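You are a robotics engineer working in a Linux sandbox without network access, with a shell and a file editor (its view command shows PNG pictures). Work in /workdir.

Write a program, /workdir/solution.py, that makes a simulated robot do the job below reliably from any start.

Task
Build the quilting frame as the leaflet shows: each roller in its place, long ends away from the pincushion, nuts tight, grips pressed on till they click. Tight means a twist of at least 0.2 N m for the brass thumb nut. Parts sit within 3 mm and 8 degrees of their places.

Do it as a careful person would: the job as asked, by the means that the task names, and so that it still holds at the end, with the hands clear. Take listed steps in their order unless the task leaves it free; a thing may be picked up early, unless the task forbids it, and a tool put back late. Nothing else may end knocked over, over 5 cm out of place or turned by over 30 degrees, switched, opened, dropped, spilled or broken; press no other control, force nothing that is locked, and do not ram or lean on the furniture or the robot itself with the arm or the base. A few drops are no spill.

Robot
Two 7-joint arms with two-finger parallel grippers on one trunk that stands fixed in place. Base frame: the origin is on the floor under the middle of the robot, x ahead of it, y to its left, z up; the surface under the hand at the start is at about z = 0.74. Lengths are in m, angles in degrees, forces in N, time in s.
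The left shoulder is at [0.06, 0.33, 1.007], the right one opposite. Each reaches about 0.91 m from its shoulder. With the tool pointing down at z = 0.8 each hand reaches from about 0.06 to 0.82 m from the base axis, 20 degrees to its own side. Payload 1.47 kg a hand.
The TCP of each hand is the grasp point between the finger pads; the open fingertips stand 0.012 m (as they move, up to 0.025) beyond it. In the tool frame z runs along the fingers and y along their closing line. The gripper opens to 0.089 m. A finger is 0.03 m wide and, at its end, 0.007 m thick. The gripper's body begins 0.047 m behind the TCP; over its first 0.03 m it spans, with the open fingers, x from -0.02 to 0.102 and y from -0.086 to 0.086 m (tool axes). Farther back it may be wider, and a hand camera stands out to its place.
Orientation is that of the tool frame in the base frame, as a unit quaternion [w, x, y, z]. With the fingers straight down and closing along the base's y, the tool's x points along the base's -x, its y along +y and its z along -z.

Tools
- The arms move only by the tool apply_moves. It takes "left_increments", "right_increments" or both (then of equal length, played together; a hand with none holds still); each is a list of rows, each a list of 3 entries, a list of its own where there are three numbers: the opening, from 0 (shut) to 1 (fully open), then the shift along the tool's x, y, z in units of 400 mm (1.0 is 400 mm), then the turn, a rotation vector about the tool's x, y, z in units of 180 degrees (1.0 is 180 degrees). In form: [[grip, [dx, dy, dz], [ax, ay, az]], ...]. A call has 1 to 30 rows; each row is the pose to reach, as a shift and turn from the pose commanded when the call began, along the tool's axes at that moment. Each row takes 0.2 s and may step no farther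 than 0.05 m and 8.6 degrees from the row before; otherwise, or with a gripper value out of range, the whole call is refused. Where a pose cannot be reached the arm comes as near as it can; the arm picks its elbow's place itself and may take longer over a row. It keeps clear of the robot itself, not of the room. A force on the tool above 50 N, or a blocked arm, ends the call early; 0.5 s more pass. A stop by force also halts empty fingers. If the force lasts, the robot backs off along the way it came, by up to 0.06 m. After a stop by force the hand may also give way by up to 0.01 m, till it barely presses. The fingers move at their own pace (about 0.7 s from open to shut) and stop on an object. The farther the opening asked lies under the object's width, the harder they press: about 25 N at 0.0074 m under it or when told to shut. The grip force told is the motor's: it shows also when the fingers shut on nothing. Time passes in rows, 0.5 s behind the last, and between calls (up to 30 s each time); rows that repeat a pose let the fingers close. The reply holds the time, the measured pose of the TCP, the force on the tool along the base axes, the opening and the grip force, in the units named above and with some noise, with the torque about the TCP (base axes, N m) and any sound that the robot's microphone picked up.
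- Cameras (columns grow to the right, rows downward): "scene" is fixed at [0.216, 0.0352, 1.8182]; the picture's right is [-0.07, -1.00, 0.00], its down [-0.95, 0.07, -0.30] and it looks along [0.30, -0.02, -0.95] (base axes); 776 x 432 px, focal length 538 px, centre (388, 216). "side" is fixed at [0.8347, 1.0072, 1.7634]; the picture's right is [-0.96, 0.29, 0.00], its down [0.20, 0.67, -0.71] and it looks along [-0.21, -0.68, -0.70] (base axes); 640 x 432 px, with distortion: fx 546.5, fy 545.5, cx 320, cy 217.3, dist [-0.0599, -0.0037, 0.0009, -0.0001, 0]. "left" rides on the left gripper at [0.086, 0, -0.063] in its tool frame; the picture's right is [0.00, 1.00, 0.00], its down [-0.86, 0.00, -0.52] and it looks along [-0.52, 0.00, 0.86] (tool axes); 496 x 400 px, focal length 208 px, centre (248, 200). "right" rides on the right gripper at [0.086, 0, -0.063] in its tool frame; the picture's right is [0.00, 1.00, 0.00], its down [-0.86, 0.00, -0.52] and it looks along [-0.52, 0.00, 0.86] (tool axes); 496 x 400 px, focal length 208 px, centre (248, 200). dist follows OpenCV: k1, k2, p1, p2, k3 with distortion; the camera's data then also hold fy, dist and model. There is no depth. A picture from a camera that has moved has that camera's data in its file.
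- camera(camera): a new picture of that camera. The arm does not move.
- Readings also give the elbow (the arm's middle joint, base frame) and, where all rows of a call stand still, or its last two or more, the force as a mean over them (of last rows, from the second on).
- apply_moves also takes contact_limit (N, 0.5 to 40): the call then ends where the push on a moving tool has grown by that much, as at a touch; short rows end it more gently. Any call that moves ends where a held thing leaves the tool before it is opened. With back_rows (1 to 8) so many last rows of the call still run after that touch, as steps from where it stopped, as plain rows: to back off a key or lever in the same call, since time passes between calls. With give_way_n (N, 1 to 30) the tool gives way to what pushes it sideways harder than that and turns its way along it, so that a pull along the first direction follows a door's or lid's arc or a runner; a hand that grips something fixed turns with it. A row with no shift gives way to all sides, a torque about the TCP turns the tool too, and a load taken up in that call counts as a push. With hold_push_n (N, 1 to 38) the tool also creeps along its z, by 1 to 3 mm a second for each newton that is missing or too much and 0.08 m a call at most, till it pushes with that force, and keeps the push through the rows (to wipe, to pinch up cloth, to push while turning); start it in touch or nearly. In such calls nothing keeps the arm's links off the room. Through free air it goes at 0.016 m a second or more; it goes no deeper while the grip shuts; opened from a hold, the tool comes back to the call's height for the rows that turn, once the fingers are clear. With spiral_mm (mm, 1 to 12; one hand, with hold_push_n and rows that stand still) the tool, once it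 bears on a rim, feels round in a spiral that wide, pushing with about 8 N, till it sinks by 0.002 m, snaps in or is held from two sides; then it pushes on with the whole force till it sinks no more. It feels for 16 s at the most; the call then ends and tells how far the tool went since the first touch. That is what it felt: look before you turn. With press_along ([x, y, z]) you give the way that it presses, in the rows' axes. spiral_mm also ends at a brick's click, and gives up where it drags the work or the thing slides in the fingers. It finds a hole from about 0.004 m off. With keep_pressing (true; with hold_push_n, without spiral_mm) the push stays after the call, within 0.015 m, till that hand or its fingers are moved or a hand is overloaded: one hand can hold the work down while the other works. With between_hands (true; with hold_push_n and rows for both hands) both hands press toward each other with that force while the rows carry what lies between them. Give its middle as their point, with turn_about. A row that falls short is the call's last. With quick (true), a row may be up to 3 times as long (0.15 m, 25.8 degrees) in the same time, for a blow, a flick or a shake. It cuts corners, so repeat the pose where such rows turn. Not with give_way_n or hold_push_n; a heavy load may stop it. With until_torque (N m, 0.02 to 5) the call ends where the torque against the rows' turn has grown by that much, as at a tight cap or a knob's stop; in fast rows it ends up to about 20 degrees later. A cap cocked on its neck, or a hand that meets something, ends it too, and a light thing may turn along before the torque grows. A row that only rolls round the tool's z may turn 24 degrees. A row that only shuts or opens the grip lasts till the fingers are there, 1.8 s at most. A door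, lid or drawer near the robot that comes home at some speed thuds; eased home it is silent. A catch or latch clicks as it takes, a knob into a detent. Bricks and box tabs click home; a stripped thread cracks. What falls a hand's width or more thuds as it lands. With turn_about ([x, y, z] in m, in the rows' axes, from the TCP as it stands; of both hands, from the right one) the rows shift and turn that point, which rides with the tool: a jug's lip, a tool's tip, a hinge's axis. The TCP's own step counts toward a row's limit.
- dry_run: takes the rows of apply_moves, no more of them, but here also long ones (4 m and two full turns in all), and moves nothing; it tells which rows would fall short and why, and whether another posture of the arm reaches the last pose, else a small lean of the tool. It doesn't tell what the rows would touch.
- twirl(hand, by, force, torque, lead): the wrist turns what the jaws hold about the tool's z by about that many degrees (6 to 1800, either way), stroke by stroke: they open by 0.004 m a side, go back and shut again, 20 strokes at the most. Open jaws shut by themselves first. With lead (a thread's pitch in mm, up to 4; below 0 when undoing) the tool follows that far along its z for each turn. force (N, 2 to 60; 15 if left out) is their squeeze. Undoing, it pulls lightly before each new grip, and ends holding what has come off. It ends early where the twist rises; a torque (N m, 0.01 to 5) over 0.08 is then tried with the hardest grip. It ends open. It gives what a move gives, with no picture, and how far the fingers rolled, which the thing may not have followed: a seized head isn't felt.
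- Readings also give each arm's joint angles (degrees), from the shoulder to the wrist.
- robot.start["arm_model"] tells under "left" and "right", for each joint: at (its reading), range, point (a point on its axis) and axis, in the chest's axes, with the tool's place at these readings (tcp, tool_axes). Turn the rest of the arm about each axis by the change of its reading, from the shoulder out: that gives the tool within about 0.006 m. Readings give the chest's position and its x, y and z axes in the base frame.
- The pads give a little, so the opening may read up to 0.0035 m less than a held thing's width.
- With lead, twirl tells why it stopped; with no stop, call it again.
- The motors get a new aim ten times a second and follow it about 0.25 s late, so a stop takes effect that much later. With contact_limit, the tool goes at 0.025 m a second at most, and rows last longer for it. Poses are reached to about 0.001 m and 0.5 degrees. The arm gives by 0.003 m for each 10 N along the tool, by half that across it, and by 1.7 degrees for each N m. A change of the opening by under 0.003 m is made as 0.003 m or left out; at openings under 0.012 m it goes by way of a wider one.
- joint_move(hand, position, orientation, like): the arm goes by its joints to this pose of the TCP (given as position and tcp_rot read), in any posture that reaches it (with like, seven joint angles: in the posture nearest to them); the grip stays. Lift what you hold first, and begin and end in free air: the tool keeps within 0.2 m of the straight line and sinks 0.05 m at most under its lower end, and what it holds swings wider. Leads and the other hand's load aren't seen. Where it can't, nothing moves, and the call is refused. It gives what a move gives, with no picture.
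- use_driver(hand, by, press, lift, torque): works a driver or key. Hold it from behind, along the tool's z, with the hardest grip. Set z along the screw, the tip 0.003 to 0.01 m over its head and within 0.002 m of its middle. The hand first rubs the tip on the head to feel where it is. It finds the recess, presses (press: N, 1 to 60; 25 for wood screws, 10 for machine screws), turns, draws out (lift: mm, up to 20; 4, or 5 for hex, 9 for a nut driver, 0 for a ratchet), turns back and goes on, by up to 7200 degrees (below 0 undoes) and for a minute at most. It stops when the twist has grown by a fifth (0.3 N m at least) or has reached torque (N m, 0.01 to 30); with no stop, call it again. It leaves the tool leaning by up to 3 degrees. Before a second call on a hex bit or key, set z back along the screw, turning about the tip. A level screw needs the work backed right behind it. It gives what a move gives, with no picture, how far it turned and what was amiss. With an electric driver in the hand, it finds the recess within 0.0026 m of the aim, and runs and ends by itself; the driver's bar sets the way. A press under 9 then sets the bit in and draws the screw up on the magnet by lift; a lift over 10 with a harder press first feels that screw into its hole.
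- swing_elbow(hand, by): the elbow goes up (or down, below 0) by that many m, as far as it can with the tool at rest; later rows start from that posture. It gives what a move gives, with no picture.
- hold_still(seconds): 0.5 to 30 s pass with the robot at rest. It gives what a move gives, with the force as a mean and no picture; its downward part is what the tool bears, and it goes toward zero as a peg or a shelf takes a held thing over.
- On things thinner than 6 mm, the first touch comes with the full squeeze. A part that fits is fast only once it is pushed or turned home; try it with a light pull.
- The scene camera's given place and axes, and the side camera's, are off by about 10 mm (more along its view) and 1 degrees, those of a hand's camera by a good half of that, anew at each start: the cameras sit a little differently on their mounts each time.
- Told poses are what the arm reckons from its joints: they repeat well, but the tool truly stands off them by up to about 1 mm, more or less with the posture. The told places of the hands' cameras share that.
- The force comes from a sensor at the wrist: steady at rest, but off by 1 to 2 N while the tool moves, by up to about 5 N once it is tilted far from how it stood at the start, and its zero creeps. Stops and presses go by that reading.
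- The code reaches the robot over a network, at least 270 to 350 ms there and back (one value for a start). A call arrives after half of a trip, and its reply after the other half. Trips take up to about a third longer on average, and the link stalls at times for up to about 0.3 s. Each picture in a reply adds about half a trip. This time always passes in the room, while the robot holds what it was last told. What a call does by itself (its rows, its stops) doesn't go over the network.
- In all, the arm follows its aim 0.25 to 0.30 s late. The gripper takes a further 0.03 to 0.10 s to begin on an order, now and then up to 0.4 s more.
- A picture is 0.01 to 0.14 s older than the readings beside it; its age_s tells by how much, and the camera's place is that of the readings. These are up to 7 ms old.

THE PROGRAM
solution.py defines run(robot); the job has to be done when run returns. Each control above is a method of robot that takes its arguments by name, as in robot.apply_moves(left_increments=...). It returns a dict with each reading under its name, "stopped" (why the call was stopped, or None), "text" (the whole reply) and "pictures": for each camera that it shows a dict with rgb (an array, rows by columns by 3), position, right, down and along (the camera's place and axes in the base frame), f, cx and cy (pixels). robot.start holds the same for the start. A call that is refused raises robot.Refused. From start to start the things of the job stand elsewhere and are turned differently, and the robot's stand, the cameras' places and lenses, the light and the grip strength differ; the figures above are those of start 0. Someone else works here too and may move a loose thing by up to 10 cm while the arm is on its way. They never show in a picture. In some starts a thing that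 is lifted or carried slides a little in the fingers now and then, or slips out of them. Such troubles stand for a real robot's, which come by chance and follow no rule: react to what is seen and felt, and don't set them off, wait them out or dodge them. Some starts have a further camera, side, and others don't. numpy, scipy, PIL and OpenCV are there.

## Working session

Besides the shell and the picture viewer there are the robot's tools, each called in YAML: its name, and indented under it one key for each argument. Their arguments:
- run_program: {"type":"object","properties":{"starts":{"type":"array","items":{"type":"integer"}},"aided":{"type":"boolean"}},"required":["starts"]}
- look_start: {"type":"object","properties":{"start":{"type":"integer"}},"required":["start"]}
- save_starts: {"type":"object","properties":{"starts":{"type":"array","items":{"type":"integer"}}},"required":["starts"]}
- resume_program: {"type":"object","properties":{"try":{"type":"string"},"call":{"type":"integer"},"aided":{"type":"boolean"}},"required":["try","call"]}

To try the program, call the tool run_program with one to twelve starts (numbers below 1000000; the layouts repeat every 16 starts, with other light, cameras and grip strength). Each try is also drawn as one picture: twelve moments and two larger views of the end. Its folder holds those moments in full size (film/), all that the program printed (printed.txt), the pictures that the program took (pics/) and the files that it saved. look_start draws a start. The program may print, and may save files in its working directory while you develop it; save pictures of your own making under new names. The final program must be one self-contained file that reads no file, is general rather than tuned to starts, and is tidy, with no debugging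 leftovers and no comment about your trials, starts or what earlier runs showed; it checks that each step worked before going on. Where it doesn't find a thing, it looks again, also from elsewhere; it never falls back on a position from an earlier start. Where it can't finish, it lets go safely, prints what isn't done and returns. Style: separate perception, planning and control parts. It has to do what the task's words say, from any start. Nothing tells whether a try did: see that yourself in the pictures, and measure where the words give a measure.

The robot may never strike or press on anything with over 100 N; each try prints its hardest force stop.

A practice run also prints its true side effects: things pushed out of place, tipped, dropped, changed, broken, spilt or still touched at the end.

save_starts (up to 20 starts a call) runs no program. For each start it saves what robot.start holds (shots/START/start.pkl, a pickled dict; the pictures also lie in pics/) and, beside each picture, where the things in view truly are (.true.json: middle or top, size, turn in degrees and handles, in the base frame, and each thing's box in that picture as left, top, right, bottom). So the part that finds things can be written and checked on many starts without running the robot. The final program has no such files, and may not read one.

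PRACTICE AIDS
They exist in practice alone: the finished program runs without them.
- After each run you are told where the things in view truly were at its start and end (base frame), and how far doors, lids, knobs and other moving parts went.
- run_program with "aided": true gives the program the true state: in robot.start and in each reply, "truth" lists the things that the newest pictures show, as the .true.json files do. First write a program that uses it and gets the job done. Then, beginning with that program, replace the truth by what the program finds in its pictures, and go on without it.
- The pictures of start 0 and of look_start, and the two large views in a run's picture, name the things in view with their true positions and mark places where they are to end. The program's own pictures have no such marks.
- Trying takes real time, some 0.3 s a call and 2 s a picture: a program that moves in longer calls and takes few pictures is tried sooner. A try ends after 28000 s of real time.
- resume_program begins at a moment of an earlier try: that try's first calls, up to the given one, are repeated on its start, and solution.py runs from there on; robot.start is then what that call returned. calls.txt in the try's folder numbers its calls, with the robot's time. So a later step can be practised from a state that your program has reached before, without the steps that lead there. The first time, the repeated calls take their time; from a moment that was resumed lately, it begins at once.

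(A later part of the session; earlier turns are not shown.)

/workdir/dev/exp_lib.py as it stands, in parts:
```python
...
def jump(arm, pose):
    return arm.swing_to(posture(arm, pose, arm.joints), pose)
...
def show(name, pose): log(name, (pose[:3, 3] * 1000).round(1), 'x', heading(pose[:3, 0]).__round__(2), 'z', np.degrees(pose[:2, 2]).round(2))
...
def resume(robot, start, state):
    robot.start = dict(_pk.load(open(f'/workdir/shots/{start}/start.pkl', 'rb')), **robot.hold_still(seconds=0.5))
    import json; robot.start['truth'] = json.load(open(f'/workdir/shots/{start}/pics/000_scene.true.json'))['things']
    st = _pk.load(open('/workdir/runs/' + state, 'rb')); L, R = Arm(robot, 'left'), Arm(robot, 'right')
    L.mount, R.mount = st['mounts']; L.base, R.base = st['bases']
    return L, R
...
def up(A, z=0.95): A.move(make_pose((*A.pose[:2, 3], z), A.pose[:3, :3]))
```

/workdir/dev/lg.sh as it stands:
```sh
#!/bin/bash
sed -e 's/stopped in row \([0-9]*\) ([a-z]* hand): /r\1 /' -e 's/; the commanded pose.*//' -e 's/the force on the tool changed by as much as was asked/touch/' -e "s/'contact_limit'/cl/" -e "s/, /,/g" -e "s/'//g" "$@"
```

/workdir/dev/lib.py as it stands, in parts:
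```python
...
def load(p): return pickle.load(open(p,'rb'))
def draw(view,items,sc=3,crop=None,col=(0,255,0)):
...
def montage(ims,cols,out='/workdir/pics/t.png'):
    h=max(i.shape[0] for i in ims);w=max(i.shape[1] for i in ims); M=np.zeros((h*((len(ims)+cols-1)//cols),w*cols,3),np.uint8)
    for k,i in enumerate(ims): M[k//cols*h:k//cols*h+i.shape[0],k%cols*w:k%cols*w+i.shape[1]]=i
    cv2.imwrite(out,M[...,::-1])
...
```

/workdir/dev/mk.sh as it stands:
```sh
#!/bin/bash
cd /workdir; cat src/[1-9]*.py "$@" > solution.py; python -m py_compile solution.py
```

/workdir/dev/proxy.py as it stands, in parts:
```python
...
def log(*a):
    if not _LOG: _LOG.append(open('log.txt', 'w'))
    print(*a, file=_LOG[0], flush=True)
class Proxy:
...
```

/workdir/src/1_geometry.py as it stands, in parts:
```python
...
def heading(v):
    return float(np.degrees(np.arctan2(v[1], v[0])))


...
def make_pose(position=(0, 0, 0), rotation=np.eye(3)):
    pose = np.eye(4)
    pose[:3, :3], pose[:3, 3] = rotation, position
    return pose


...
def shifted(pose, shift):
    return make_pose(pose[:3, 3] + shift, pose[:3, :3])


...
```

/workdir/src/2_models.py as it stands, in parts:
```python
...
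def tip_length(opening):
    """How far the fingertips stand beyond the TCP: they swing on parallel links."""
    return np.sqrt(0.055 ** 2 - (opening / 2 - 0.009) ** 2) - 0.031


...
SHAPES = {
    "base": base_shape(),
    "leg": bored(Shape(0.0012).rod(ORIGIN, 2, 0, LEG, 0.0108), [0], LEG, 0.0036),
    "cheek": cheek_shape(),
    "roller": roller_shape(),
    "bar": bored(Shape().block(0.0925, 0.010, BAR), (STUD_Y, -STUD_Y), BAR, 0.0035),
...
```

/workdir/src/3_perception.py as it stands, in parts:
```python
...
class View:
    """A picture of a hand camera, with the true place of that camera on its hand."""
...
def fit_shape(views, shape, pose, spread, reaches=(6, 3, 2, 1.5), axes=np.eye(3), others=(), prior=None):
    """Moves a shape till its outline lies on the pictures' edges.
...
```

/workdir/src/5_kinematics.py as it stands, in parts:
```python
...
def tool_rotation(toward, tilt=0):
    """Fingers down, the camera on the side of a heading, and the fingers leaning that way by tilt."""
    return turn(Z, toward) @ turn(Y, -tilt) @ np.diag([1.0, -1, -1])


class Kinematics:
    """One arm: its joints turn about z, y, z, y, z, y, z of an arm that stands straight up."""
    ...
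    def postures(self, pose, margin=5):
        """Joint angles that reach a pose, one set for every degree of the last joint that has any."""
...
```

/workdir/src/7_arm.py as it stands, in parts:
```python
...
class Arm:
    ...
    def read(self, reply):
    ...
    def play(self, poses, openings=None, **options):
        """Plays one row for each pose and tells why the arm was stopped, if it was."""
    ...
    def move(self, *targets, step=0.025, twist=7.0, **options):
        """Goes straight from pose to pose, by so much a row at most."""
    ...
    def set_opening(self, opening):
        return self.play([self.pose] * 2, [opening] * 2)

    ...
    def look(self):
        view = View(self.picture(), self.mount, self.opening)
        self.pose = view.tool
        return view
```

```bash
cd /workdir; dev/lg.sh runs/010_start2/log.txt | awk '/hold_push|offset|went|held|base|stud|seat|STOP|MOVED|cheek|roller|bar|nut|IN at|twirl|DONE|HOVER|roll|stopp/' | cut -c1-300
```

```text
cheek 0.92 [ 546.7 -198.2  746.1] x 0.2 z [0.02 0.09]
held 0.78 n=268 [-0.23 -0.16  0.46] [ 0.09 -0.49 -0.11]
base 0.64 n=303 [555.3  90.7 745.8] x -89.91 z [0.16 0.08]
studs 0.48 n=28 [554.8  91.  745.8] x -89.79 z [0.16 0.08]
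IN at [0. 0. 0.]
seat expected [555.4599 -48.9948 846.4807]
roller 0.94 [511.1 319.1 767.1] x 0.19 z [0.04 0.  ]
held 0.94 n=137 [-0.45 -0.03  0.5 ] [ 0.   -0.22 -0.14]
base 0.75 n=216 [557.3  86.7 745.6] x -89.97 z [ 0.33 -0.03]
  #33 t=374.1 apply l 8 {cl: 4} p=[557.2,57.1,858.9] o=25.7 g=27.6 F=[-0.7,2.6,-1.2] T=[0.06,-0.06,-0.04] STOP r4 touch
seat expected [557.8552  56.2373 849.9159]
roller 0.89 [511.2 379.4 767.2] x 0.18 z [-0.07 -0.  ]
held 0.95 n=135 [ 0.5  -0.03  0.3 ] [ 0.   -0.18 -0.04]
base 0.59 n=186 [557.9  87.3 745.6] x -89.85 z [0.26 0.27]
  #50 t=402.7 apply l 8 {cl: 4} p=[511.1,57.9,849.8] o=25.7 g=28.3 F=[-0.6,0.3,0.2] T=[-0.02,-0.05,-0.01] STOP r8 touch
seat expected [512.4177  58.2444 850.1481]
roller 0.86 [511.2 439.3 767.1] x 0.18 z [-0.04 -0.  ]
held 0.95 n=135 [ 0.43 -0.05 -0.43] [-0.   -0.26  0.05]
base 0.33 n=211 [557.1  88.7 745.7] x -90.02 z [0.14 0.32]
  #67 t=429.9 apply l 8 {cl: 4} p=[602.7,59.7,848.9] o=25.7 g=28.1 F=[-0.1,-0.4,0.5] T=[0.23,0.01,0.01] STOP r8 touch
seat expected [603.3382  59.7298 849.2152]
bar 0.90 [ 654.1 -239.1  746.1] x -174.41 z [-0.04 -0.01]
  #76 t=444.4 apply r 1 {cl: 4} p=[646.2,-239.8,774.9] o=37.2 g=0.1 F=[-0.4,-0.5,1.3] T=[0.02,0.01,0.02] STOP r1 touch
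held 0.81 n=176 [0.37 0.03 0.18] [-0.03 -0.35 -0.  ]
base 0.55 n=338 [555.7  90.6 746.4] x -89.91 z [-0.06  0.01]
studs 0.67 n=77 [555.6  90.7 746.4] x -89.6 z [-0.06  0.01]
  #85 t=461.7 apply r 9 {cl: 3} p=[545.8,171.6,897.9] o=20.1 g=28.4 F=[-0.2,0.1,0.5] T=[-0.01,-0.02,-0.01] STOP r8 touch
  #86 t=464.2 apply r 9 {cl: 3} p=[546.5,171.0,897.6] o=20.1 g=27.8 F=[1.1,0.0,0.6] T=[-0.02,-0.04,0.01] STOP r8 touch
  #87 t=466.7 apply r 9 {cl: 3} p=[546.8,171.0,896.7] o=20.1 g=27.8 F=[1.3,-0.6,-0.7] T=[0.01,-0.01,-0.03] STOP r8 touch
IN at [1.2 0.  0. ]
  #89 t=472.4 apply r 9 {cl: 4} p=[547.2,170.8,871.4] o=20.1 g=28.0 F=[-0.4,-0.4,0.8] T=[0.05,0.01,0.0] STOP r9 touch
seat expected [547.3391 170.6713 869.1849]
bar 0.88 [ 546.4 -303.8  745.8] x 0.2 z [-0.23  0.01]
held 0.82 n=194 [ 0.16 -0.09 -0.12] [-0.   -0.38  0.08]
base 0.32 n=282 [555.   90.5 745.9] x -89.8 z [0.56 0.03]
studs 0.56 n=58 [554.8  90.4 745.9] x -89.81 z [0.56 0.03]
  #106 t=500.5 apply r 9 {cl: 3} p=[556.5,-49.9,894.9] o=20.1 g=27.7 F=[-0.6,0.0,0.2] T=[0.02,0.0,0.01] STOP r7 touch
  #107 t=503.0 apply r 9 {cl: 3} p=[557.1,-50.8,895.1] o=20.1 g=28.0 F=[0.1,-0.1,1.1] T=[-0.01,-0.11,-0.01] STOP r8 touch
  #108 t=505.1 apply r 9 {cl: 3} p=[556.4,-48.4,895.0] o=20.1 g=28.2 F=[-0.6,-0.2,0.2] T=[0.0,-0.02,-0.01] STOP r7 touch
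  #109 t=507.5 apply r 9 {cl: 3} p=[558.5,-49.9,895.2] o=20.1 g=28.4 F=[-0.6,0.2,1.1] T=[0.0,-0.15,0.01] STOP r8 touch
IN at [-1.2  0.   0. ]
  #111 t=512.6 apply r 9 {cl: 4} p=[555.8,-49.9,871.4] o=20.1 g=27.6 F=[0.0,-0.2,0.7] T=[0.04,0.0,0.01] STOP r8 touch
seat expected [555.061  -49.604  866.8046]
BARS DONE
nut 0.80 [356.7 215.2 745.9] x -155.0 z [-0.04  0.02]
held 0.90 n=117 [-0.6  -0.12 -0.04] [-0.39  0.83  0.  ]
base 0.66 n=276 [558.1  89.4 745.9] x -89.93 z [0.23 0.17]
stud top touch expected 896.8561182540458 seat [481.282  169.31   880.8561]
HOVER
  #130 t=542.5 apply l 17 {cl: 3} p=[480.0,168.4,894.8] o=26.0 g=27.7 F=[-0.6,0.3,-0.3] T=[0.05,-0.01,-0.01] STOP r9 touch
  #132 t=550.5 twirl l  {by: 90,lead: 1.0,torque: 0.25} p=[479.9,168.9,894.7] o=38.8 g=0.0 F=[-0.6,0.0,0.1] T=[-0.01,-0.08,-0.01]  
fingers rolled: 90.0
  #134 t=578.8 twirl l  {by: 360,lead: 1.0,torque: 0.25} p=[479.1,169.7,893.6] o=38.8 g=0.1 F=[0.0,0.1,-0.4] T=[-0.02,0.01,-0.01]  
fingers rolled: 360.0
```

```bash
cd /workdir; tail -62 runs/010_start2/log.txt | grep -v "^right\|^chest" | cut -c1-200 | tail -42;  python - <<'E'
exec(open('dev/lib.py').read())
st=load('runs/006_start2/state.pkl'); ims=[]
import os
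for f in sorted(glob.glob('runs/010_start2/p0*.pkl'))[-5:]:
    p=load(f); print(f,[(t['centre'],t['yaw'],t['tilt'],t['foot_top_z']) for t in p['truth'] if 'nut' in t['name'] and t['centre'][2]>0.8]); v=View(p,st['mounts'][0],p['opening'])
    ims.append(draw(v,[],4)[650:1250,790:1190])
p=load(sorted(glob.glob('runs/010_start2/p0*right.pkl'))[-1]);
montage(ims,5)
E
```

```text
  #125 t=535.3 apply l 4  p=[458.2, 168.5, 900.7] o=26.0 g=27.5 F=[-0.3, -0.5, 0.0] T=[0.07, -0.02, -0.01]  
  #126 t=537.2 hold_ l  {'seconds': 1.0} p=[458.3, 168.8, 900.8] o=26.0 g=27.9 F=[-0.1, -0.5, -0.1] T=[0.07, 0.02, -0.01]  
  #126 t=537.2 hold_ r  {'seconds': 1.0} p=[360.3, -300.3, 999.8] o=29.9 g=0.0 F=[-0.1, 0.1, 0.3] T=[0.0, -0.01, 0.0]  
  #127 camera left
held 0.90 n=117 [-0.6  -0.12 -0.04] [-0.39  0.83  0.  ]
base 0.66 n=276 [558.1  89.4 745.9] x -89.93 z [0.23 0.17]
stud top touch expected 896.8561182540458 seat [481.282  169.31   880.8561]
  #128 t=539.2 apply l 3  p=[480.3, 168.8, 900.0] o=26.0 g=27.3 F=[-0.1, 0.2, -0.7] T=[-0.03, -0.01, -0.01]  
  #129 camera left
HOVER
  #130 t=542.5 apply l 17 {'contact_limit': 3} p=[480.0, 168.4, 894.8] o=26.0 g=27.7 F=[-0.6, 0.3, -0.3] T=[0.05, -0.01, -0.01] STOP stopped in row 9 (left hand): the force on the tool changed by as m
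  #131 camera left
  #132 t=550.5 twirl l  {'by': 90, 'lead': 1.0, 'torque': 0.25} p=[479.9, 168.9, 894.7] o=38.8 g=0.0 F=[-0.6, 0.0, 0.1] T=[-0.01, -0.08, -0.01]  
t: 550.5
left_position: [0.4799, 0.1689, 0.8947]
left_tcp_rot: [-0.001, 0.707, -0.707, -0.007]
left_ft_force: [-0.6, 0.0, 0.1]
left_mean force: [-0.54, 0.08, 0.03]
left_torque: [-0.01, -0.08, -0.01]
left_opening: 0.0388
left_grasp_force: 0.0
left_joint angles: [15.9, 1.9, 5.3, 127.2, -0.7, 51.6, -68.3]
left_elbow: [0.118, 0.308, 1.2981]
fingers rolled: 90.0
strokes: 2
  #133 camera left
  #134 t=578.8 twirl l  {'by': 360, 'lead': 1.0, 'torque': 0.25} p=[479.1, 169.7, 893.6] o=38.8 g=0.1 F=[0.0, 0.1, -0.4] T=[-0.02, 0.01, -0.01]  
t: 578.8
left_position: [0.4791, 0.1697, 0.8936]
left_tcp_rot: [-0.001, 0.707, -0.707, -0.007]
left_ft_force: [0.0, 0.1, -0.4]
left_mean force: [-0.07, 0.11, -0.44]
left_torque: [-0.02, 0.01, -0.01]
left_opening: 0.0388
left_grasp_force: 0.1
left_joint angles: [13.5, 1.8, 7.7, 127.5, -0.8, 51.4, -68.3]
left_elbow: [0.118, 0.3088, 1.2978]
fingers rolled: 360.0
strokes: 3
  #135 camera left
runs/010_start2/p0127_left.pkl [([0.459, 0.169, 0.881], -156.0, 3, [0.872, 0.889])]
runs/010_start2/p0129_left.pkl [([0.481, 0.169, 0.88], -156.0, 2, [0.872, 0.888])]
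runs/010_start2/p0131_left.pkl [([0.48, 0.169, 0.875], -156.0, 2, [0.867, 0.883])]
runs/010_start2/p0133_left.pkl [([0.479, 0.169, 0.865], 114.0, 0, [0.858, 0.873])]
runs/010_start2/p0135_left.pkl [([0.479, 0.17, 0.864], 113.0, 0, [0.857, 0.872])]
```

View /workdir/pics/t.png

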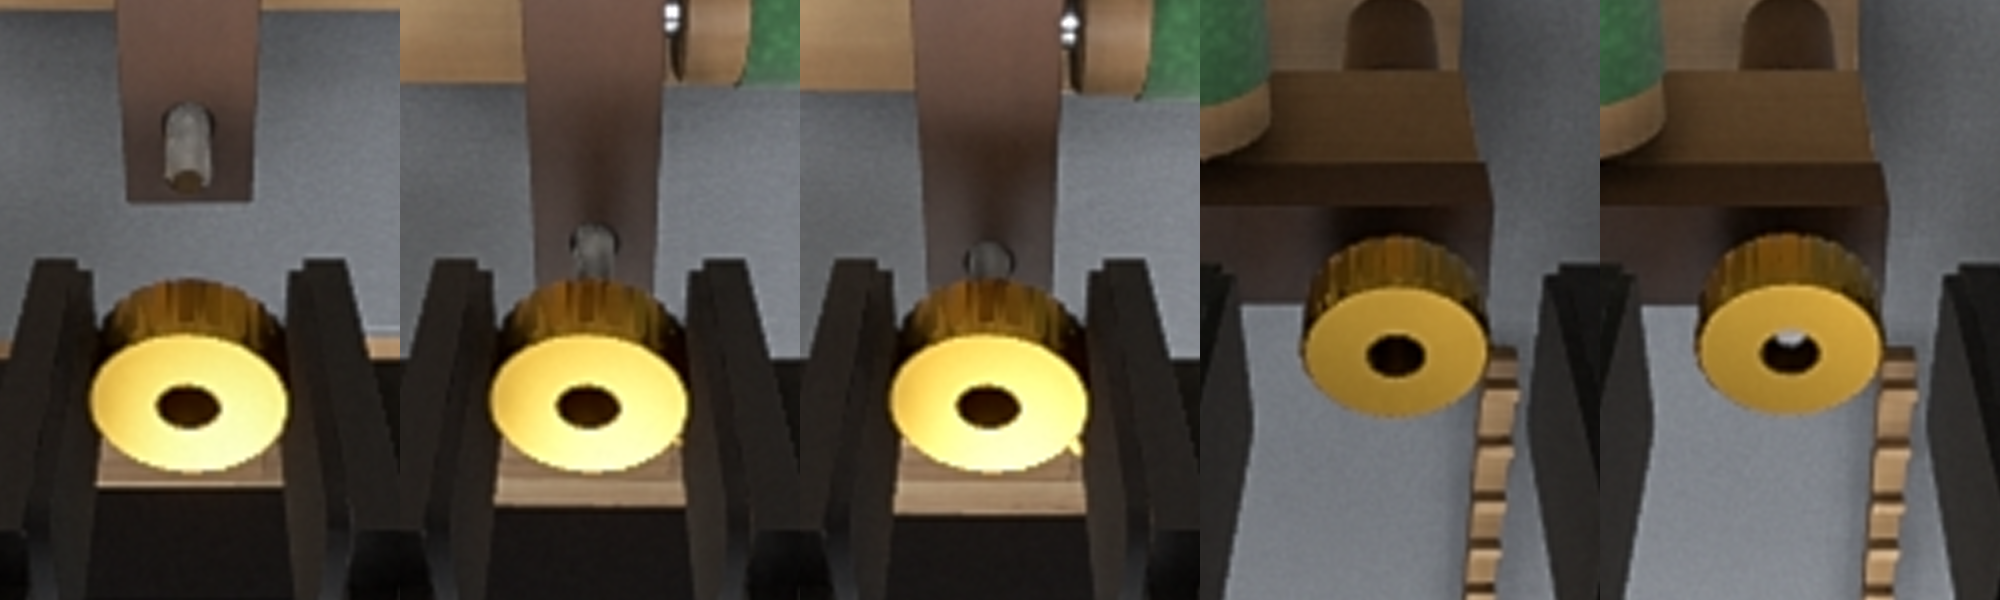

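```bash
cd /workdir; cat > dev/t1.py <<'E'
exec(open('dev/lib.py').read())
st=load('shots/4/start.pkl'); K={s:Kinematics(st,s) for s in ('left','right')}
for bx,by in ((0.707,0.138),(0.657,0.138),(0.657,0.088),(0.607,0.138),(0.557,0.038)):
  for name,p in (('farL',(bx+.078,by+.08)),('farR',(bx+.078,by-.14)),('nearR',(bx-.078,by-.14)),('nearL',(bx-.078,by+.08))):
    out=[]
    for side in K:
      o=[]
      for tilt in (0,10,20,30,40,50):
        ok=[]
        for h in range(-180,180,10):
            R=tool_rotation(h,tilt); pose=make_pose(np.array([*p,0.866])-R[:,2]*0.02,R)
            ok.append(len(K[side].postures(pose,8))>=6)
        o.append(10*sum(ok))
      out.append(o)
    print(bx,by,name,out)
E
python dev/t1.py
```

```text
0.707 0.138 farL [[0, 110, 150, 150, 150, 150], [0, 0, 0, 0, 0, 0]]
0.707 0.138 farR [[0, 0, 40, 100, 120, 120], [0, 0, 40, 100, 120, 120]]
0.707 0.138 nearR [[360, 330, 230, 210, 210, 190], [360, 350, 230, 210, 210, 190]]
0.707 0.138 nearL [[360, 360, 360, 300, 260, 240], [0, 0, 60, 100, 120, 120]]
0.657 0.138 farL [[360, 230, 210, 190, 190, 190], [0, 0, 0, 0, 30, 70]]
0.657 0.138 farR [[0, 40, 120, 140, 140, 140], [0, 60, 120, 140, 140, 140]]
0.657 0.138 nearR [[360, 360, 320, 250, 230, 220], [360, 360, 330, 260, 230, 220]]
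0.657 0.138 nearL [[360, 360, 360, 360, 320, 280], [0, 20, 120, 140, 140, 140]]
0.657 0.088 farL [[360, 210, 190, 180, 180, 180], [0, 0, 0, 20, 80, 90]]
0.657 0.088 farR [[0, 0, 90, 110, 130, 130], [0, 120, 150, 160, 160, 160]]
0.657 0.088 nearR [[360, 360, 260, 220, 210, 200], [360, 360, 360, 290, 250, 230]]
0.657 0.088 nearL [[360, 360, 360, 360, 300, 270], [0, 150, 160, 160, 160, 160]]
0.607 0.138 farL [[360, 360, 270, 230, 210, 210], [0, 0, 0, 50, 90, 100]]
0.607 0.138 farR [[0, 180, 170, 170, 170, 170], [350, 180, 180, 170, 170, 170]]
0.607 0.138 nearR [[360, 360, 360, 320, 260, 240], [360, 360, 360, 320, 260, 240]]
0.607 0.138 nearL [[360, 360, 360, 360, 360, 350], [0, 150, 160, 170, 170, 170]]
0.557 0.038 farL [[360, 360, 330, 250, 230, 220], [0, 130, 150, 160, 160, 160]]
0.557 0.038 farR [[0, 150, 160, 160, 160, 160], [360, 360, 310, 250, 230, 210]]
0.557 0.038 nearR [[360, 360, 360, 270, 240, 220], [360, 360, 360, 360, 360, 360]]
0.557 0.038 nearL [[360, 360, 360, 360, 360, 360], [360, 360, 330, 260, 230, 220]]
```

```bash
cd /workdir; cat >> dev/exp_lib.py <<'E'
def nut_truth(A):
    A.look(); log('truth', [(t['centre'], t['yaw'], t['tilt']) for t in A.robot.truth if ('nut' in t['name'] and t['centre'][2] > 0.8) or 'base' in t['name']])
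E
cat > dev/exp1.py <<'E'
def run(robot):
    robot = Proxy(robot); L, R = resume(robot, 2, '006_start2/state.pkl'); A = L
    A.asked_opening = 0.036; v = A.look()
    guess = make_pose((0.479, 0.170, 0.857))
    f = fit_shape([v], SHAPES['nut'], guess, np.array([0.003, 0.003, 0.003, 0.1, 0.1, 0.1]), (5, 3, 2, 1.5)); show('nut %.2f' % f.support, f.pose)
    up(A, 0.93); tilt = 30; c = f.pose[:3, 3] * (1, 1, 0)
    def tool(hd, z):
        Rm = tool_rotation(hd, tilt)
        return make_pose(c + (z + 0.002 + 0.008 * np.sin(np.radians(tilt))) * Z - Rm[:, 2] * tip_length(0.026) + 0.008 * Rm[:, 0], Rm)
    jump(A, shifted(tool(20, 0.857), 0.05 * Z)); A.move(shifted(tool(20, 0.857), 0.004 * Z)); robot.hold_still(seconds=0.5); v2 = A.look()
    for vs in ([v2], [v, v2]):
        f = fit_shape(vs, SHAPES['nut'], f.pose, np.array([0.003, 0.003, 0.003, 0.1, 0.1, 0.1]), (3, 2, 1.5)); show('nut %.2f' % f.support, f.pose)
    c = f.pose[:3, 3] * (1, 1, 0); z = 0.857; hd = 20
    for k in range(26):
        back = [tool(h, z) for h in np.linspace(hd, 60, int(np.ceil((60 - hd) / 8)) + 1)]
        A.play(back + [back[-1]] * 2, [0.035] * len(back) + [0.0] * 2)
        z = max(0.852, z - 0.0003)
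        s = A.play([tool(h, z) for h in np.linspace(60, -44, 14)[1:]], until_torque=0.15); hd = heading(A.pose[:3, 0])
        if k % 5 == 0 or s: nut_truth(A)
        if s: break
    log('stopped at', hd, 'stroke', k)
    for j in range(6):
        robot.hold_still(seconds=0.5); hd -= 3; A.move(tool(hd, z))
    nut_truth(A)
    A.set_opening(0.036); up(A); nut_truth(A)
E
dev/mk.sh dev/proxy.py dev/exp_lib.py dev/exp1.py; tail -1 runs/010_start2/calls.txt
```

```text
296 579.2 s camera
```

resume_program:
  try: "010_start2"
  call: 296
  aided: true

```text
start 2: the program ran to its end; ended at 764 s after 64 calls; force stops 0; side effects: none; picture: runs/011_start2/film.png
truly, at the start (base frame, m): quilting frame base middle [0.557, 0.088, 0.807], turned -90.0 degrees; round leg middle [0.431, 0.204, 0.766], turned -137.0 degrees; round leg middle [0.318, 0.08, 0.76], turned -101.0 degrees; round leg middle [0.406, -0.13, 0.766], turned -43.0 degrees; round leg middle [0.426, 0.099, 0.766], turned -175.0 degrees; notched cheek middle [0.547, -0.147, 0.763], turned -90.0 degrees; top bar middle [0.654, -0.242, 0.752], turned 95.0 degrees; notched cheek middle [0.547, -0.2, 0.763], turned -90.0 degrees; top bar middle [0.547, -0.306, 0.752], turned -90.0 degrees; cloth roller middle [0.517, 0.379, 0.767], turned 90.0 degrees; cloth roller middle [0.517, 0.319, 0.767], turned 90.0 degrees; cloth roller middle [0.517, 0.439, 0.767], turned 90.0 degrees; pincushion middle [0.414, -0.047, 0.765], turned -90.0 degrees; brass thumb nut middle [0.315, 0.287, 0.747], turned 0.0 degrees; brass thumb nut middle [0.356, 0.215, 0.753], turned -155.0 degrees; brass thumb nut middle [0.317, 0.131, 0.747], turned 4.0 degrees
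truly, at the end (base frame, m): quilting frame base middle [0.555, 0.091, 0.807], turned -90.0 degrees; round leg middle [0.633, 0.171, 0.786], turned -60.0 degrees; round leg middle [0.477, -0.049, 0.786], turned -23.0 degrees; round leg middle [0.634, -0.049, 0.786], turned -114.0 degrees; round leg middle [0.478, 0.172, 0.786], turned -96.0 degrees; notched cheek middle [0.556, 0.172, 0.823], turned -90.0 degrees; top bar middle [0.555, 0.171, 0.846], turned 89.0 degrees; notched cheek middle [0.555, -0.049, 0.823], turned -90.0 degrees; top bar middle [0.556, -0.049, 0.846], turned -90.0 degrees; cloth roller middle [0.51, 0.053, 0.833], turned 0.0 degrees; cloth roller middle [0.555, 0.053, 0.833], turned 0.0 degrees; cloth roller middle [0.601, 0.054, 0.833], turned 0.0 degrees; pincushion middle [0.415, -0.047, 0.765], turned -90.0 degrees; brass thumb nut middle [0.315, 0.287, 0.747], turned 0.0 degrees; brass thumb nut middle [0.477, 0.171, 0.859], turned 87.0 degrees; brass thumb nut middle [0.317, 0.131, 0.747], turned 4.0 degrees
```

```bash
cd /workdir; dev/lg.sh runs/011_start2/log.txt | grep -v "hold_ r\|camera" | cut -c1-230
```

```text
  #1 t=580.7 hold_ l  {seconds: 0.5} p=[479.1,169.6,893.5] o=38.8 g=0.1 F=[-0.1,0.1,-0.5] T=[-0.02,-0.01,-0.01]  
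nut 0.83 [480.4 171.1 855.7] x -0.0 z [0.   0.02]
  #3 t=582.5 apply l 2  p=[479.0,169.8,929.6] o=35.5 g=0.1 F=[-0.3,-0.1,-0.3] T=[0.01,-0.03,-0.01]  
  #4 t=586.3 joint l   p=[476.0,169.8,937.7] o=35.5 g=0.0 F=[-0.5,-0.1,-0.3] T=[0.04,-0.04,-0.01]  
  #5 t=587.6 apply l 2  p=[475.5,169.1,891.7] o=35.5 g=0.1 F=[0.0,0.0,0.1] T=[0.0,0.05,0.0]  
  #6 t=589.0 hold_ l  {seconds: 0.5} p=[475.7,169.0,892.1] o=35.5 g=0.1 F=[-0.4,0.1,0.2] T=[-0.01,0.0,-0.02]  
nut 0.74 [479.8 170.2 857.1] x 0.0 z [-0.    0.01]
nut 0.68 [479.7 170.  857. ] x 0.0 z [-0.01  0.03]
  #8 t=592.6 apply l 8  p=[475.7,164.8,886.6] o=25.7 g=27.9 F=[0.3,-1.6,-0.1] T=[-0.02,-0.04,-0.04]  
  #9 t=596.1 apply l 13 {until_torque: 0.15} p=[474.7,173.0,886.6] o=25.7 g=27.3 F=[1.5,-0.8,0.6] T=[-0.05,0.09,0.05]  
truth [([0.556,0.09,0.807],-90.0,0),([0.478,0.17,0.864],8.0,0)]
  #11 t=601.3 apply l 16  p=[476.4,165.9,885.9] o=25.7 g=27.9 F=[-0.8,0.9,-0.2] T=[0.09,-0.01,0.0]  
  #12 t=604.8 apply l 13 {until_torque: 0.15} p=[475.6,172.4,885.8] o=25.7 g=28.3 F=[2.6,-3.4,0.1] T=[-0.22,-0.02,-0.01]  
  #13 t=610.1 apply l 16  p=[476.0,165.6,886.1] o=26.0 g=27.9 F=[-0.3,0.0,-0.3] T=[0.05,0.03,0.01]  
  #14 t=613.6 apply l 13 {until_torque: 0.15} p=[475.3,172.5,885.9] o=26.0 g=28.1 F=[2.6,-3.3,0.4] T=[-0.14,0.08,0.03]  
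  #15 t=619.4 apply l 16  p=[476.4,165.6,885.6] o=25.2 g=27.6 F=[-1.1,0.3,0.2] T=[0.06,-0.02,-0.01]  
  #16 t=622.8 apply l 13 {until_torque: 0.15} p=[475.1,171.9,885.3] o=25.2 g=28.2 F=[2.2,-3.4,0.3] T=[-0.05,-0.12,0.04]  
  #17 t=628.2 apply l 16  p=[475.9,165.7,885.5] o=26.0 g=27.7 F=[-0.6,0.1,0.0] T=[-0.03,-0.05,-0.04]  
  #18 t=631.6 apply l 13 {until_torque: 0.15} p=[475.2,172.1,885.0] o=26.0 g=27.5 F=[2.4,-3.0,0.3] T=[-0.18,0.07,0.01]  
  #19 t=636.9 apply l 16  p=[476.0,165.6,885.0] o=25.2 g=28.0 F=[0.2,0.2,0.4] T=[-0.04,-0.03,-0.02]  
  #20 t=640.4 apply l 13 {until_torque: 0.15} p=[474.4,172.0,885.0] o=25.2 g=27.6 F=[0.2,-2.4,-0.1] T=[-0.24,0.12,0.01]  
truth [([0.556,0.089,0.807],-90.0,0),([0.477,0.169,0.863],-150.0,0)]
  #22 t=645.6 apply l 16  p=[476.3,167.3,884.6] o=26.0 g=28.3 F=[-1.2,0.7,-0.2] T=[0.03,0.03,-0.02]  
  #23 t=649.1 apply l 13 {until_torque: 0.15} p=[474.3,172.5,884.5] o=26.0 g=27.9 F=[-1.0,-4.5,0.1] T=[-0.06,0.13,-0.02]  
  #24 t=654.4 apply l 16  p=[474.4,168.5,883.7] o=25.2 g=28.8 F=[-4.9,2.0,1.0] T=[0.02,0.01,-0.03]  
  #25 t=657.9 apply l 13 {until_torque: 0.15} p=[473.8,172.5,883.6] o=25.2 g=27.9 F=[-1.7,-5.1,-0.3] T=[-0.05,-0.02,0.04]  
  #26 t=663.2 apply l 16  p=[474.5,168.5,883.9] o=26.0 g=27.9 F=[-6.5,3.9,2.0] T=[0.1,0.15,-0.01]  
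  #27 t=666.7 apply l 13 {until_torque: 0.15} p=[473.8,172.1,883.3] o=26.0 g=27.5 F=[-3.9,-5.2,0.1] T=[-0.1,0.03,0.01]  
  #28 t=672.2 apply l 16  p=[474.4,168.6,883.1] o=25.2 g=27.9 F=[-6.5,4.4,2.0] T=[-0.08,0.0,0.0]  
  #29 t=675.7 apply l 13 {until_torque: 0.15} p=[473.7,172.4,882.8] o=25.2 g=28.2 F=[-1.9,-4.3,0.1] T=[-0.09,0.03,0.01]  
  #30 t=680.9 apply l 16  p=[473.9,168.3,882.5] o=26.0 g=28.3 F=[-6.4,3.3,1.2] T=[-0.02,0.03,0.0]  
  #31 t=684.4 apply l 13 {until_torque: 0.15} p=[473.3,172.4,882.2] o=26.0 g=27.5 F=[-3.9,-2.6,0.3] T=[-0.09,0.04,-0.02]  
truth [([0.553,0.091,0.807],-90.0,0),([0.475,0.171,0.861],46.0,0)]
  #33 t=689.6 apply l 16  p=[474.9,169.7,883.7] o=25.2 g=27.8 F=[-9.3,5.1,3.3] T=[0.17,0.12,-0.04]  
  #34 t=693.1 apply l 13 {until_torque: 0.15} p=[475.4,172.9,883.7] o=25.2 g=28.0 F=[-2.6,-4.8,-0.1] T=[-0.15,0.07,0.01]  
  #35 t=698.4 apply l 16  p=[474.9,169.2,883.1] o=26.0 g=27.9 F=[-9.1,4.2,1.1] T=[0.11,0.16,-0.01]  
  #36 t=701.9 apply l 13 {until_torque: 0.15} p=[475.0,173.9,883.0] o=26.0 g=28.2 F=[-4.6,-2.5,0.2] T=[0.01,0.08,0.01]  
  #37 t=707.1 apply l 16  p=[475.4,168.6,883.2] o=25.2 g=28.0 F=[-6.3,2.7,0.2] T=[0.05,0.15,0.02]  
  #38 t=710.6 apply l 13 {until_torque: 0.15} p=[474.6,174.0,882.9] o=25.2 g=27.7 F=[-6.5,-1.2,1.5] T=[0.06,0.1,0.01]  
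  #39 t=715.8 apply l 16  p=[475.6,168.9,882.9] o=26.0 g=28.1 F=[-6.4,3.9,1.2] T=[0.09,0.13,0.02]  
  #40 t=719.3 apply l 13 {until_torque: 0.15} p=[476.1,173.9,882.7] o=26.0 g=27.5 F=[-1.3,-2.9,0.1] T=[-0.13,0.01,0.04]  
  #41 t=724.4 apply l 16  p=[475.8,168.4,883.5] o=25.2 g=27.7 F=[-5.4,2.7,1.6] T=[0.05,0.13,0.04]  
  #42 t=727.9 apply l 13 {until_torque: 0.15} p=[474.9,174.8,883.2] o=25.2 g=27.9 F=[-3.7,-0.8,0.7] T=[-0.15,0.09,0.03]  
truth [([0.555,0.092,0.807],-90.0,0),([0.478,0.172,0.86],-119.0,0)]
  #44 t=733.1 apply l 16  p=[475.5,167.5,881.5] o=26.0 g=28.0 F=[-7.7,4.1,2.3] T=[0.06,0.11,0.0]  
  #45 t=736.5 apply l 13 {until_torque: 0.15} p=[475.0,174.0,881.1] o=25.7 g=27.9 F=[-5.1,2.1,2.2] T=[-0.09,0.16,0.1]  
  #46 t=741.8 apply l 16  p=[475.4,167.3,881.5] o=25.7 g=28.0 F=[-6.4,2.5,0.4] T=[-0.04,0.05,0.04]  
  #47 t=744.1 apply l 13 {until_torque: 0.15} p=[474.5,170.5,881.0] o=25.2 g=27.9 F=[0.1,-0.1,0.2] T=[0.14,-0.02,-0.05] STOP r7 the torque grew by the amount asked
truth [([0.556,0.091,0.807],-90.0,0),([0.478,0.171,0.859],92.0,0)]
stopped at 14.725299390502038 stroke 17
  #49 t=746.0 hold_ l  {seconds: 0.5} p=[474.4,170.5,880.9] o=25.2 g=28.2 F=[1.5,-0.7,0.1] T=[0.21,-0.02,0.18]  
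  #50 t=747.0 apply l 1  p=[474.2,170.7,880.9] o=25.2 g=27.4 F=[4.8,0.1,0.2] T=[0.16,-0.06,0.34]  
  #51 t=748.4 hold_ l  {seconds: 0.5} p=[474.1,170.7,881.0] o=25.2 g=28.4 F=[4.3,0.5,0.3] T=[0.24,-0.06,0.16]  
  #52 t=749.4 apply l 1  p=[473.6,170.7,881.2] o=25.2 g=27.9 F=[3.2,1.6,-0.5] T=[0.06,-0.16,0.35]  
  #53 t=750.8 hold_ l  {seconds: 0.5} p=[473.5,170.7,881.2] o=25.7 g=28.4 F=[1.8,1.9,-0.2] T=[0.07,-0.14,0.2]  
  #54 t=751.9 apply l 1  p=[473.2,170.7,881.2] o=25.7 g=27.7 F=[0.3,2.7,1.7] T=[0.08,0.01,0.33]  
  #55 t=753.2 hold_ l  {seconds: 0.5} p=[473.2,170.6,881.2] o=25.7 g=27.8 F=[0.8,3.2,1.8] T=[0.07,0.06,0.16]  
  #56 t=754.3 apply l 1  p=[473.3,170.9,881.1] o=25.7 g=27.7 F=[-0.3,2.9,0.7] T=[-0.02,0.01,0.26]  
  #57 t=755.6 hold_ l  {seconds: 0.5} p=[473.3,170.9,881.1] o=25.7 g=27.7 F=[0.1,2.8,1.0] T=[0.25,0.03,0.14]  
  #58 t=756.7 apply l 1  p=[473.2,171.1,881.1] o=26.0 g=27.3 F=[0.5,2.5,0.0] T=[0.16,0.03,0.2]  
  #59 t=758.1 hold_ l  {seconds: 0.5} p=[473.2,171.1,881.2] o=26.0 g=27.8 F=[0.7,2.8,0.0] T=[0.05,0.08,0.11]  
  #60 t=759.2 apply l 1  p=[473.4,171.5,881.1] o=26.0 g=28.1 F=[-0.5,3.0,0.1] T=[0.17,0.05,0.19]  
truth [([0.555,0.091,0.807],-90.0,0),([0.477,0.171,0.859],87.0,0)]
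  #62 t=761.2 apply l 2  p=[473.1,169.8,881.5] o=36.0 g=0.1 F=[-0.4,-0.1,0.0] T=[0.01,-0.01,-0.01]  
  #63 t=762.9 apply l 3  p=[472.2,170.6,949.4] o=36.0 g=0.0 F=[-0.5,0.0,0.2] T=[0.02,0.01,0.0]  
truth [([0.555,0.091,0.807],-90.0,0),([0.477,0.171,0.859],87.0,0)]
```

```bash
cd /workdir; cat > dev/exp1.py <<'E'
def run(robot):
    robot = Proxy(robot); L, R = resume(robot, 2, '006_start2/state.pkl'); A = L
    A.asked_opening = 0.036; c = np.array([0.477, 0.171, 0])
    def tool(hd, z, tilt, dx=0.008):
        Rm = tool_rotation(hd, tilt); dx = dx * (tilt > 0)
        return make_pose(c + (z + 0.002 + (0.016 - dx) * np.sin(np.radians(tilt))) * Z - Rm[:, 2] * tip_length(0.026) + dx * Rm[:, 0], Rm)
    for tilt in (30, 0):
        jump(A, shifted(tool(40, 0.852, tilt), 0.05 * Z)); A.move(shifted(tool(40, 0.852, tilt), 0.004 * Z)); robot.hold_still(seconds=0.5); v = A.look()
        f = fit_shape([v], SHAPES['nut'], make_pose(c + 0.852 * Z), np.array([0.003, 0.003, 0.0001, 0.1, 0.1, 0.1]), (5, 3, 2, 1.5)); show('nut %.2f' % f.support, f.pose)
        c = f.pose[:3, 3] * (1, 1, 0)
        def stroke(sign, torque, step, n):
            A.play([tool(h, 0.852, tilt) for h in np.linspace(heading(A.pose[:3, 0]), 20, 9)], [0.035] * 9); A.set_opening(0)
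            A.play([tool(20 - sign * step * (k + 1), 0.852, tilt) for k in range(n)], until_torque=torque); log('sign', sign, 'heading', heading(A.pose[:3, 0])); nut_truth(A)
        for tq in (0.15, 0.2, 0.25, 0.3): stroke(-1, tq, 2, 8)
        stroke(1, 0.15, 3, 16)
        for tq in (0.3, 0.4, 0.5, 0.7): stroke(1, tq, 3, 14)
        A.set_opening(0.036)
        if tilt == 0:
            for tq in (0.15, 0.2, 0.25, 0.3, 0.4, 0.5): stroke(-1, tq, 2, 8)
            A.set_opening(0.036)
            for tq in (0.25, 0.5):
                A.read(robot.twirl(hand='left', by=90, lead=1.0, torque=tq, force=60)); log([l for l in A.text.split('\n') if not l.startswith(('left', 'right', 'chest', 'truth'))]); nut_truth(A)
        up(A)
E
dev/mk.sh dev/proxy.py dev/exp_lib.py dev/exp1.py; tail -1 runs/011_start2/calls.txt
```

```text
360 763.2 s camera
```

resume_program:
  try: "011_start2"
  call: 360
  aided: true

```text
start 2: the program ran to its end; ended at 984 s after 114 calls; force stops 0; side effects: none; picture: runs/012_start2/film.png
truly, at the start (base frame, m): quilting frame base middle [0.557, 0.088, 0.807], turned -90.0 degrees; round leg middle [0.431, 0.204, 0.766], turned -137.0 degrees; round leg middle [0.318, 0.08, 0.76], turned -101.0 degrees; round leg middle [0.406, -0.13, 0.766], turned -43.0 degrees; round leg middle [0.426, 0.099, 0.766], turned -175.0 degrees; notched cheek middle [0.547, -0.147, 0.763], turned -90.0 degrees; top bar middle [0.654, -0.242, 0.752], turned 95.0 degrees; notched cheek middle [0.547, -0.2, 0.763], turned -90.0 degrees; top bar middle [0.547, -0.306, 0.752], turned -90.0 degrees; cloth roller middle [0.517, 0.379, 0.767], turned 90.0 degrees; cloth roller middle [0.517, 0.319, 0.767], turned 90.0 degrees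; cloth roller middle [0.517, 0.439, 0.767], turned 90.0 degrees; pincushion middle [0.414, -0.047, 0.765], turned -90.0 degrees; brass thumb nut middle [0.315, 0.287, 0.747], turned 0.0 degrees; brass thumb nut middle [0.356, 0.215, 0.753], turned -155.0 degrees; brass thumb nut middle [0.317, 0.131, 0.747], turned 4.0 degrees
truly, at the end (base frame, m): quilting frame base middle [0.555, 0.092, 0.807], turned -90.0 degrees; round leg middle [0.632, 0.172, 0.786], turned -60.0 degrees; round leg middle [0.476, -0.048, 0.786], turned -23.0 degrees; round leg middle [0.633, -0.048, 0.786], turned -114.0 degrees; round leg middle [0.477, 0.172, 0.786], turned -96.0 degrees; notched cheek middle [0.555, 0.172, 0.823], turned -90.0 degrees; top bar middle [0.554, 0.172, 0.846], turned 89.0 degrees; notched cheek middle [0.554, -0.049, 0.823], turned -90.0 degrees; top bar middle [0.555, -0.049, 0.846], turned -90.0 degrees; cloth roller middle [0.509, 0.053, 0.833], turned 0.0 degrees; cloth roller middle [0.554, 0.054, 0.833], turned 0.0 degrees; cloth roller middle [0.601, 0.055, 0.833], turned 0.0 degrees; pincushion middle [0.415, -0.048, 0.765], turned -90.0 degrees; brass thumb nut middle [0.315, 0.287, 0.747], turned 0.0 degrees; brass thumb nut middle [0.477, 0.172, 0.859], turned 67.0 degrees; brass thumb nut middle [0.317, 0.131, 0.747], turned 4.0 degrees
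```

```bash
cd /workdir; dev/lg.sh runs/012_start2/log.txt | grep -v "hold_ r\|camera\|l 9  p\|l 2  p" | sed -e 's/p=\[[^]]*\]//' -e 's/the torque grew.*//' | cut -c1-330
```

```text
  #1 t=764.7 hold_ l  {seconds: 0.5}  o=36.0 g=0.1 F=[-0.5,-0.4,0.4] T=[0.06,0.01,0.02]  
  #2 t=767.1 joint l    o=36.0 g=0.0 F=[-0.4,0.0,0.2] T=[0.0,0.01,-0.02]  
  #4 t=769.7 hold_ l  {seconds: 0.5}  o=36.0 g=0.2 F=[-0.5,-0.1,0.1] T=[0.02,0.01,-0.03]  
nut 0.67 [478.2 171.4 852. ] x -0.0 z [-0. -0.]
  #8 t=775.7 apply l 8 {until_torque: 0.15}  o=25.7 g=27.6 F=[-0.9,0.3,0.7] T=[0.02,-0.01,0.09] STOP r2 
sign -1 heading 20.342308347496093
truth [([0.555,0.091,0.807],-90.0,0),([0.477,0.171,0.859],87.0,0)]
  #12 t=781.8 apply l 8 {until_torque: 0.2}  o=25.7 g=28.1 F=[0.6,-0.7,-0.1] T=[0.13,0.05,0.09] STOP r2 
sign -1 heading 20.456967659118533
truth [([0.555,0.091,0.807],-90.0,0),([0.477,0.171,0.859],87.0,0)]
  #16 t=787.8 apply l 8 {until_torque: 0.25}  o=25.7 g=28.0 F=[-0.6,-0.5,0.0] T=[-0.06,-0.05,0.03] STOP r2 
sign -1 heading 20.434364407929817
truth [([0.555,0.091,0.807],-90.0,0),([0.477,0.171,0.859],87.0,0)]
  #20 t=795.9 apply l 8 {until_torque: 0.3}  o=25.7 g=28.5 F=[-0.5,1.2,0.1] T=[-0.05,-0.04,-0.17]  
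sign -1 heading 36.0
truth [([0.555,0.091,0.807],-90.0,0),([0.477,0.171,0.859],88.0,0)]
  #24 t=802.2 apply l 16 {until_torque: 0.15}  o=25.2 g=27.7 F=[0.8,-0.1,0.1] T=[0.24,0.03,-0.22] STOP r4 
sign 1 heading 14.172987885708265
truth [([0.555,0.091,0.807],-90.0,0),([0.477,0.171,0.859],89.0,0)]
  #28 t=808.7 apply l 14 {until_torque: 0.3}  o=25.2 g=28.7 F=[0.4,-0.1,-0.2] T=[0.06,-0.06,-0.18] STOP r5 
sign 1 heading 11.906673871162186
truth [([0.555,0.091,0.807],-90.0,0),([0.477,0.171,0.859],89.0,0)]
  #32 t=817.9 apply l 14 {until_torque: 0.4}  o=25.7 g=28.2 F=[1.1,0.6,0.4] T=[-0.03,0.02,0.33]  
sign 1 heading -22.0
truth [([0.555,0.091,0.807],-90.0,0),([0.477,0.171,0.859],88.0,0)]
  #36 t=827.0 apply l 14 {until_torque: 0.5}  o=25.7 g=27.7 F=[0.4,1.5,0.3] T=[-0.11,0.09,0.23]  
sign 1 heading -22.0
truth [([0.555,0.091,0.807],-90.0,0),([0.477,0.171,0.859],87.0,0)]
  #40 t=835.6 apply l 14 {until_torque: 0.7}  o=25.2 g=27.7 F=[-2.4,3.2,1.1] T=[-0.13,0.15,0.25]  
sign 1 heading -22.0
truth [([0.555,0.091,0.807],-90.0,0),([0.477,0.171,0.859],86.0,0)]
  #43 t=839.1 apply l 3   o=36.4 g=0.1 F=[-0.6,-0.6,-0.1] T=[0.07,-0.05,0.04]  
  #44 t=841.2 joint l    o=36.4 g=0.0 F=[-0.5,0.0,-0.1] T=[0.0,-0.07,-0.02]  
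  #46 t=843.9 hold_ l  {seconds: 0.5}  o=36.4 g=0.0 F=[-0.8,-0.2,0.1] T=[0.02,-0.11,0.0]  
nut 0.74 [478.  171.5 852. ] x -0.0 z [-0.01 -0.01]
  #50 t=849.8 apply l 8 {until_torque: 0.15}  o=25.7 g=27.4 F=[-0.7,1.1,-0.1] T=[0.06,-0.02,0.1] STOP r2 
sign -1 heading 20.73279859796322
truth [([0.555,0.091,0.807],-90.0,0),([0.477,0.171,0.859],86.0,0)]
  #54 t=855.7 apply l 8 {until_torque: 0.2}  o=25.7 g=28.4 F=[0.0,-0.1,0.1] T=[-0.01,0.0,0.1] STOP r2 
sign -1 heading 20.28143078031908
truth [([0.555,0.091,0.807],-90.0,0),([0.477,0.171,0.859],86.0,0)]
  #58 t=863.2 apply l 8 {until_torque: 0.25}  o=25.7 g=27.7 F=[-0.8,0.2,-0.1] T=[-0.04,-0.12,-0.09]  
sign -1 heading 36.0
truth [([0.555,0.091,0.807],-90.0,0),([0.477,0.171,0.859],86.0,0)]
  #62 t=870.8 apply l 8 {until_torque: 0.3}  o=26.0 g=27.6 F=[0.5,-0.3,-0.4] T=[0.02,-0.15,-0.13]  
sign -1 heading 36.0
truth [([0.555,0.091,0.807],-90.0,0),([0.477,0.171,0.859],96.0,0)]
  #66 t=876.6 apply l 16 {until_torque: 0.15}  o=25.2 g=27.7 F=[-0.8,1.4,-0.1] T=[0.03,-0.06,-0.22] STOP r2 
sign 1 heading 19.339010509181133
truth [([0.555,0.091,0.807],-90.0,0),([0.477,0.171,0.859],95.0,0)]
  #70 t=882.6 apply l 14 {until_torque: 0.3}  o=25.2 g=27.7 F=[-0.4,0.6,-0.1] T=[-0.03,-0.07,-0.18] STOP r3 
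sign 1 heading 17.378988529646808
truth [([0.555,0.091,0.807],-90.0,0),([0.477,0.171,0.859],93.0,0)]
  #74 t=892.4 apply l 14 {until_torque: 0.4}  o=25.2 g=28.0 F=[-0.4,0.1,0.2] T=[0.09,-0.18,0.3]  
sign 1 heading -22.0
truth [([0.555,0.091,0.807],-90.0,0),([0.477,0.171,0.859],87.0,0)]
  #78 t=901.7 apply l 14 {until_torque: 0.5}  o=25.2 g=28.3 F=[-2.9,2.2,0.9] T=[0.03,-0.14,0.14]  
sign 1 heading -22.0
truth [([0.555,0.091,0.807],-90.0,0),([0.477,0.171,0.859],82.0,0)]
  #82 t=910.9 apply l 14 {until_torque: 0.7}  o=25.2 g=28.1 F=[-0.8,3.4,0.3] T=[0.07,-0.09,0.1]  
sign 1 heading -22.0
truth [([0.555,0.091,0.807],-90.0,0),([0.477,0.171,0.859],80.0,0)]
  #87 t=918.2 apply l 8 {until_torque: 0.15}  o=26.0 g=27.9 F=[-1.0,0.8,-0.1] T=[0.04,-0.03,0.12] STOP r2 
sign -1 heading 20.16880079832842
truth [([0.555,0.092,0.807],-90.0,0),([0.477,0.172,0.859],80.0,0)]
  #91 t=925.9 apply l 8 {until_torque: 0.2}  o=25.2 g=28.4 F=[-3.4,2.3,1.6] T=[0.01,-0.06,-0.22]  
sign -1 heading 36.0
truth [([0.555,0.092,0.807],-90.0,0),([0.477,0.172,0.859],80.0,0)]
  #95 t=934.1 apply l 8 {until_torque: 0.25}  o=25.2 g=28.0 F=[-3.1,2.0,1.6] T=[-0.05,-0.17,0.09] STOP r8 
sign -1 heading 35.746541046884296
truth [([0.555,0.092,0.807],-90.0,0),([0.477,0.172,0.859],80.0,0)]
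  #99 t=941.6 apply l 8 {until_torque: 0.3}  o=25.2 g=27.6 F=[-2.9,3.0,1.1] T=[-0.02,-0.04,-0.2]  
sign -1 heading 36.0
truth [([0.555,0.092,0.807],-90.0,0),([0.477,0.172,0.859],81.0,0)]
  #103 t=949.6 apply l 8 {until_torque: 0.4}  o=25.2 g=28.4 F=[-1.1,5.0,1.1] T=[0.06,-0.06,-0.18]  
sign -1 heading 36.0
truth [([0.555,0.092,0.807],-90.0,0),([0.477,0.172,0.859],83.0,0)]
  #107 t=957.3 apply l 8 {until_torque: 0.5}  o=25.2 g=27.9 F=[-1.6,4.0,1.8] T=[0.08,-0.1,-0.15]  
sign -1 heading 36.0
truth [([0.555,0.092,0.807],-90.0,0),([0.477,0.172,0.859],83.0,0)]
  #110 t=972.3 twirl l  {by: 90,lead: 1.0,torque: 0.25,force: 60}  o=38.4 g=0.1 F=[-0.6,-0.1,0.0] T=[0.02,-0.08,0.0] STOP the twist at the wrist rose to the torque asked for 
[t: 972.3,fingers rolled: 1.0,strokes: 2,stopped: the twist at the wrist rose to the torque asked for]
truth [([0.555,0.092,0.807],-90.0,0),([0.477,0.172,0.859],83.0,0)]
  #112 t=981.9 twirl l  {by: 90,lead: 1.0,torque: 0.5,force: 60}  o=38.8 g=0.0 F=[-0.5,0.3,0.1] T=[-0.05,-0.07,-0.01]  
[t: 981.9,fingers rolled: 90.0,strokes: 2]
truth [([0.555,0.092,0.807],-90.0,0),([0.477,0.172,0.859],67.0,0)]
  #114 t=983.9 apply l 3   o=35.5 g=0.1 F=[-0.5,0.3,-0.3] T=[-0.05,-0.06,-0.01]  
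```

```bash
cd /workdir; cat > dev/exp1.py <<'E'
def run(robot):
    robot = Proxy(robot); L, R = resume(robot, 2, '006_start2/state.pkl'); A = L
    A.asked_opening = 0.036; c = np.array([0.4775, 0.1715, 0])
    def tool(hd, z, tilt, dx=0.008):
        Rm = tool_rotation(hd, tilt); dx = dx * (tilt > 0)
        return make_pose(c + (z + 0.002 + (0.016 - dx) * np.sin(np.radians(tilt))) * Z - Rm[:, 2] * tip_length(0.026) + dx * Rm[:, 0], Rm)
    def go(tilt):
        A.set_opening(0.036); up(A, 0.93); jump(A, shifted(tool(20, 0.852, tilt), 0.05 * Z)); A.move(tool(20, 0.852, tilt))
    def tw(**k):
        A.read(robot.twirl(hand='left', **k)); log([l for l in A.text.split('\n') if l.startswith(('fingers', 'strokes')) or 'crack' in l]); nut_truth(A)
    go(0); tw(by=-90, force=60, torque=2)
    for tq in (0.1, 0.15, 0.2, 0.25, 0.3, 0.35, 0.4): tw(by=180, torque=tq, lead=1.0)
    tw(by=-90, force=60, torque=2); go(30)
    for step, n, quick in ((8, 10, False),) * 4 + ((20, 4, True),) * 4:
        A.play([tool(h, 0.852, 30) for h in np.linspace(heading(A.pose[:3, 0]), 60, 12)], [0.035] * 12); A.set_opening(0)
        A.play([tool(60 - step * (k + 1), 0.852, 30) for k in range(n)], quick=quick); nut_truth(A)
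    A.set_opening(0.036); up(A)
E
dev/mk.sh dev/proxy.py dev/exp_lib.py dev/exp1.py; tail -1 runs/012_start2/calls.txt
```

```text
474 983.9 s apply_moves
```

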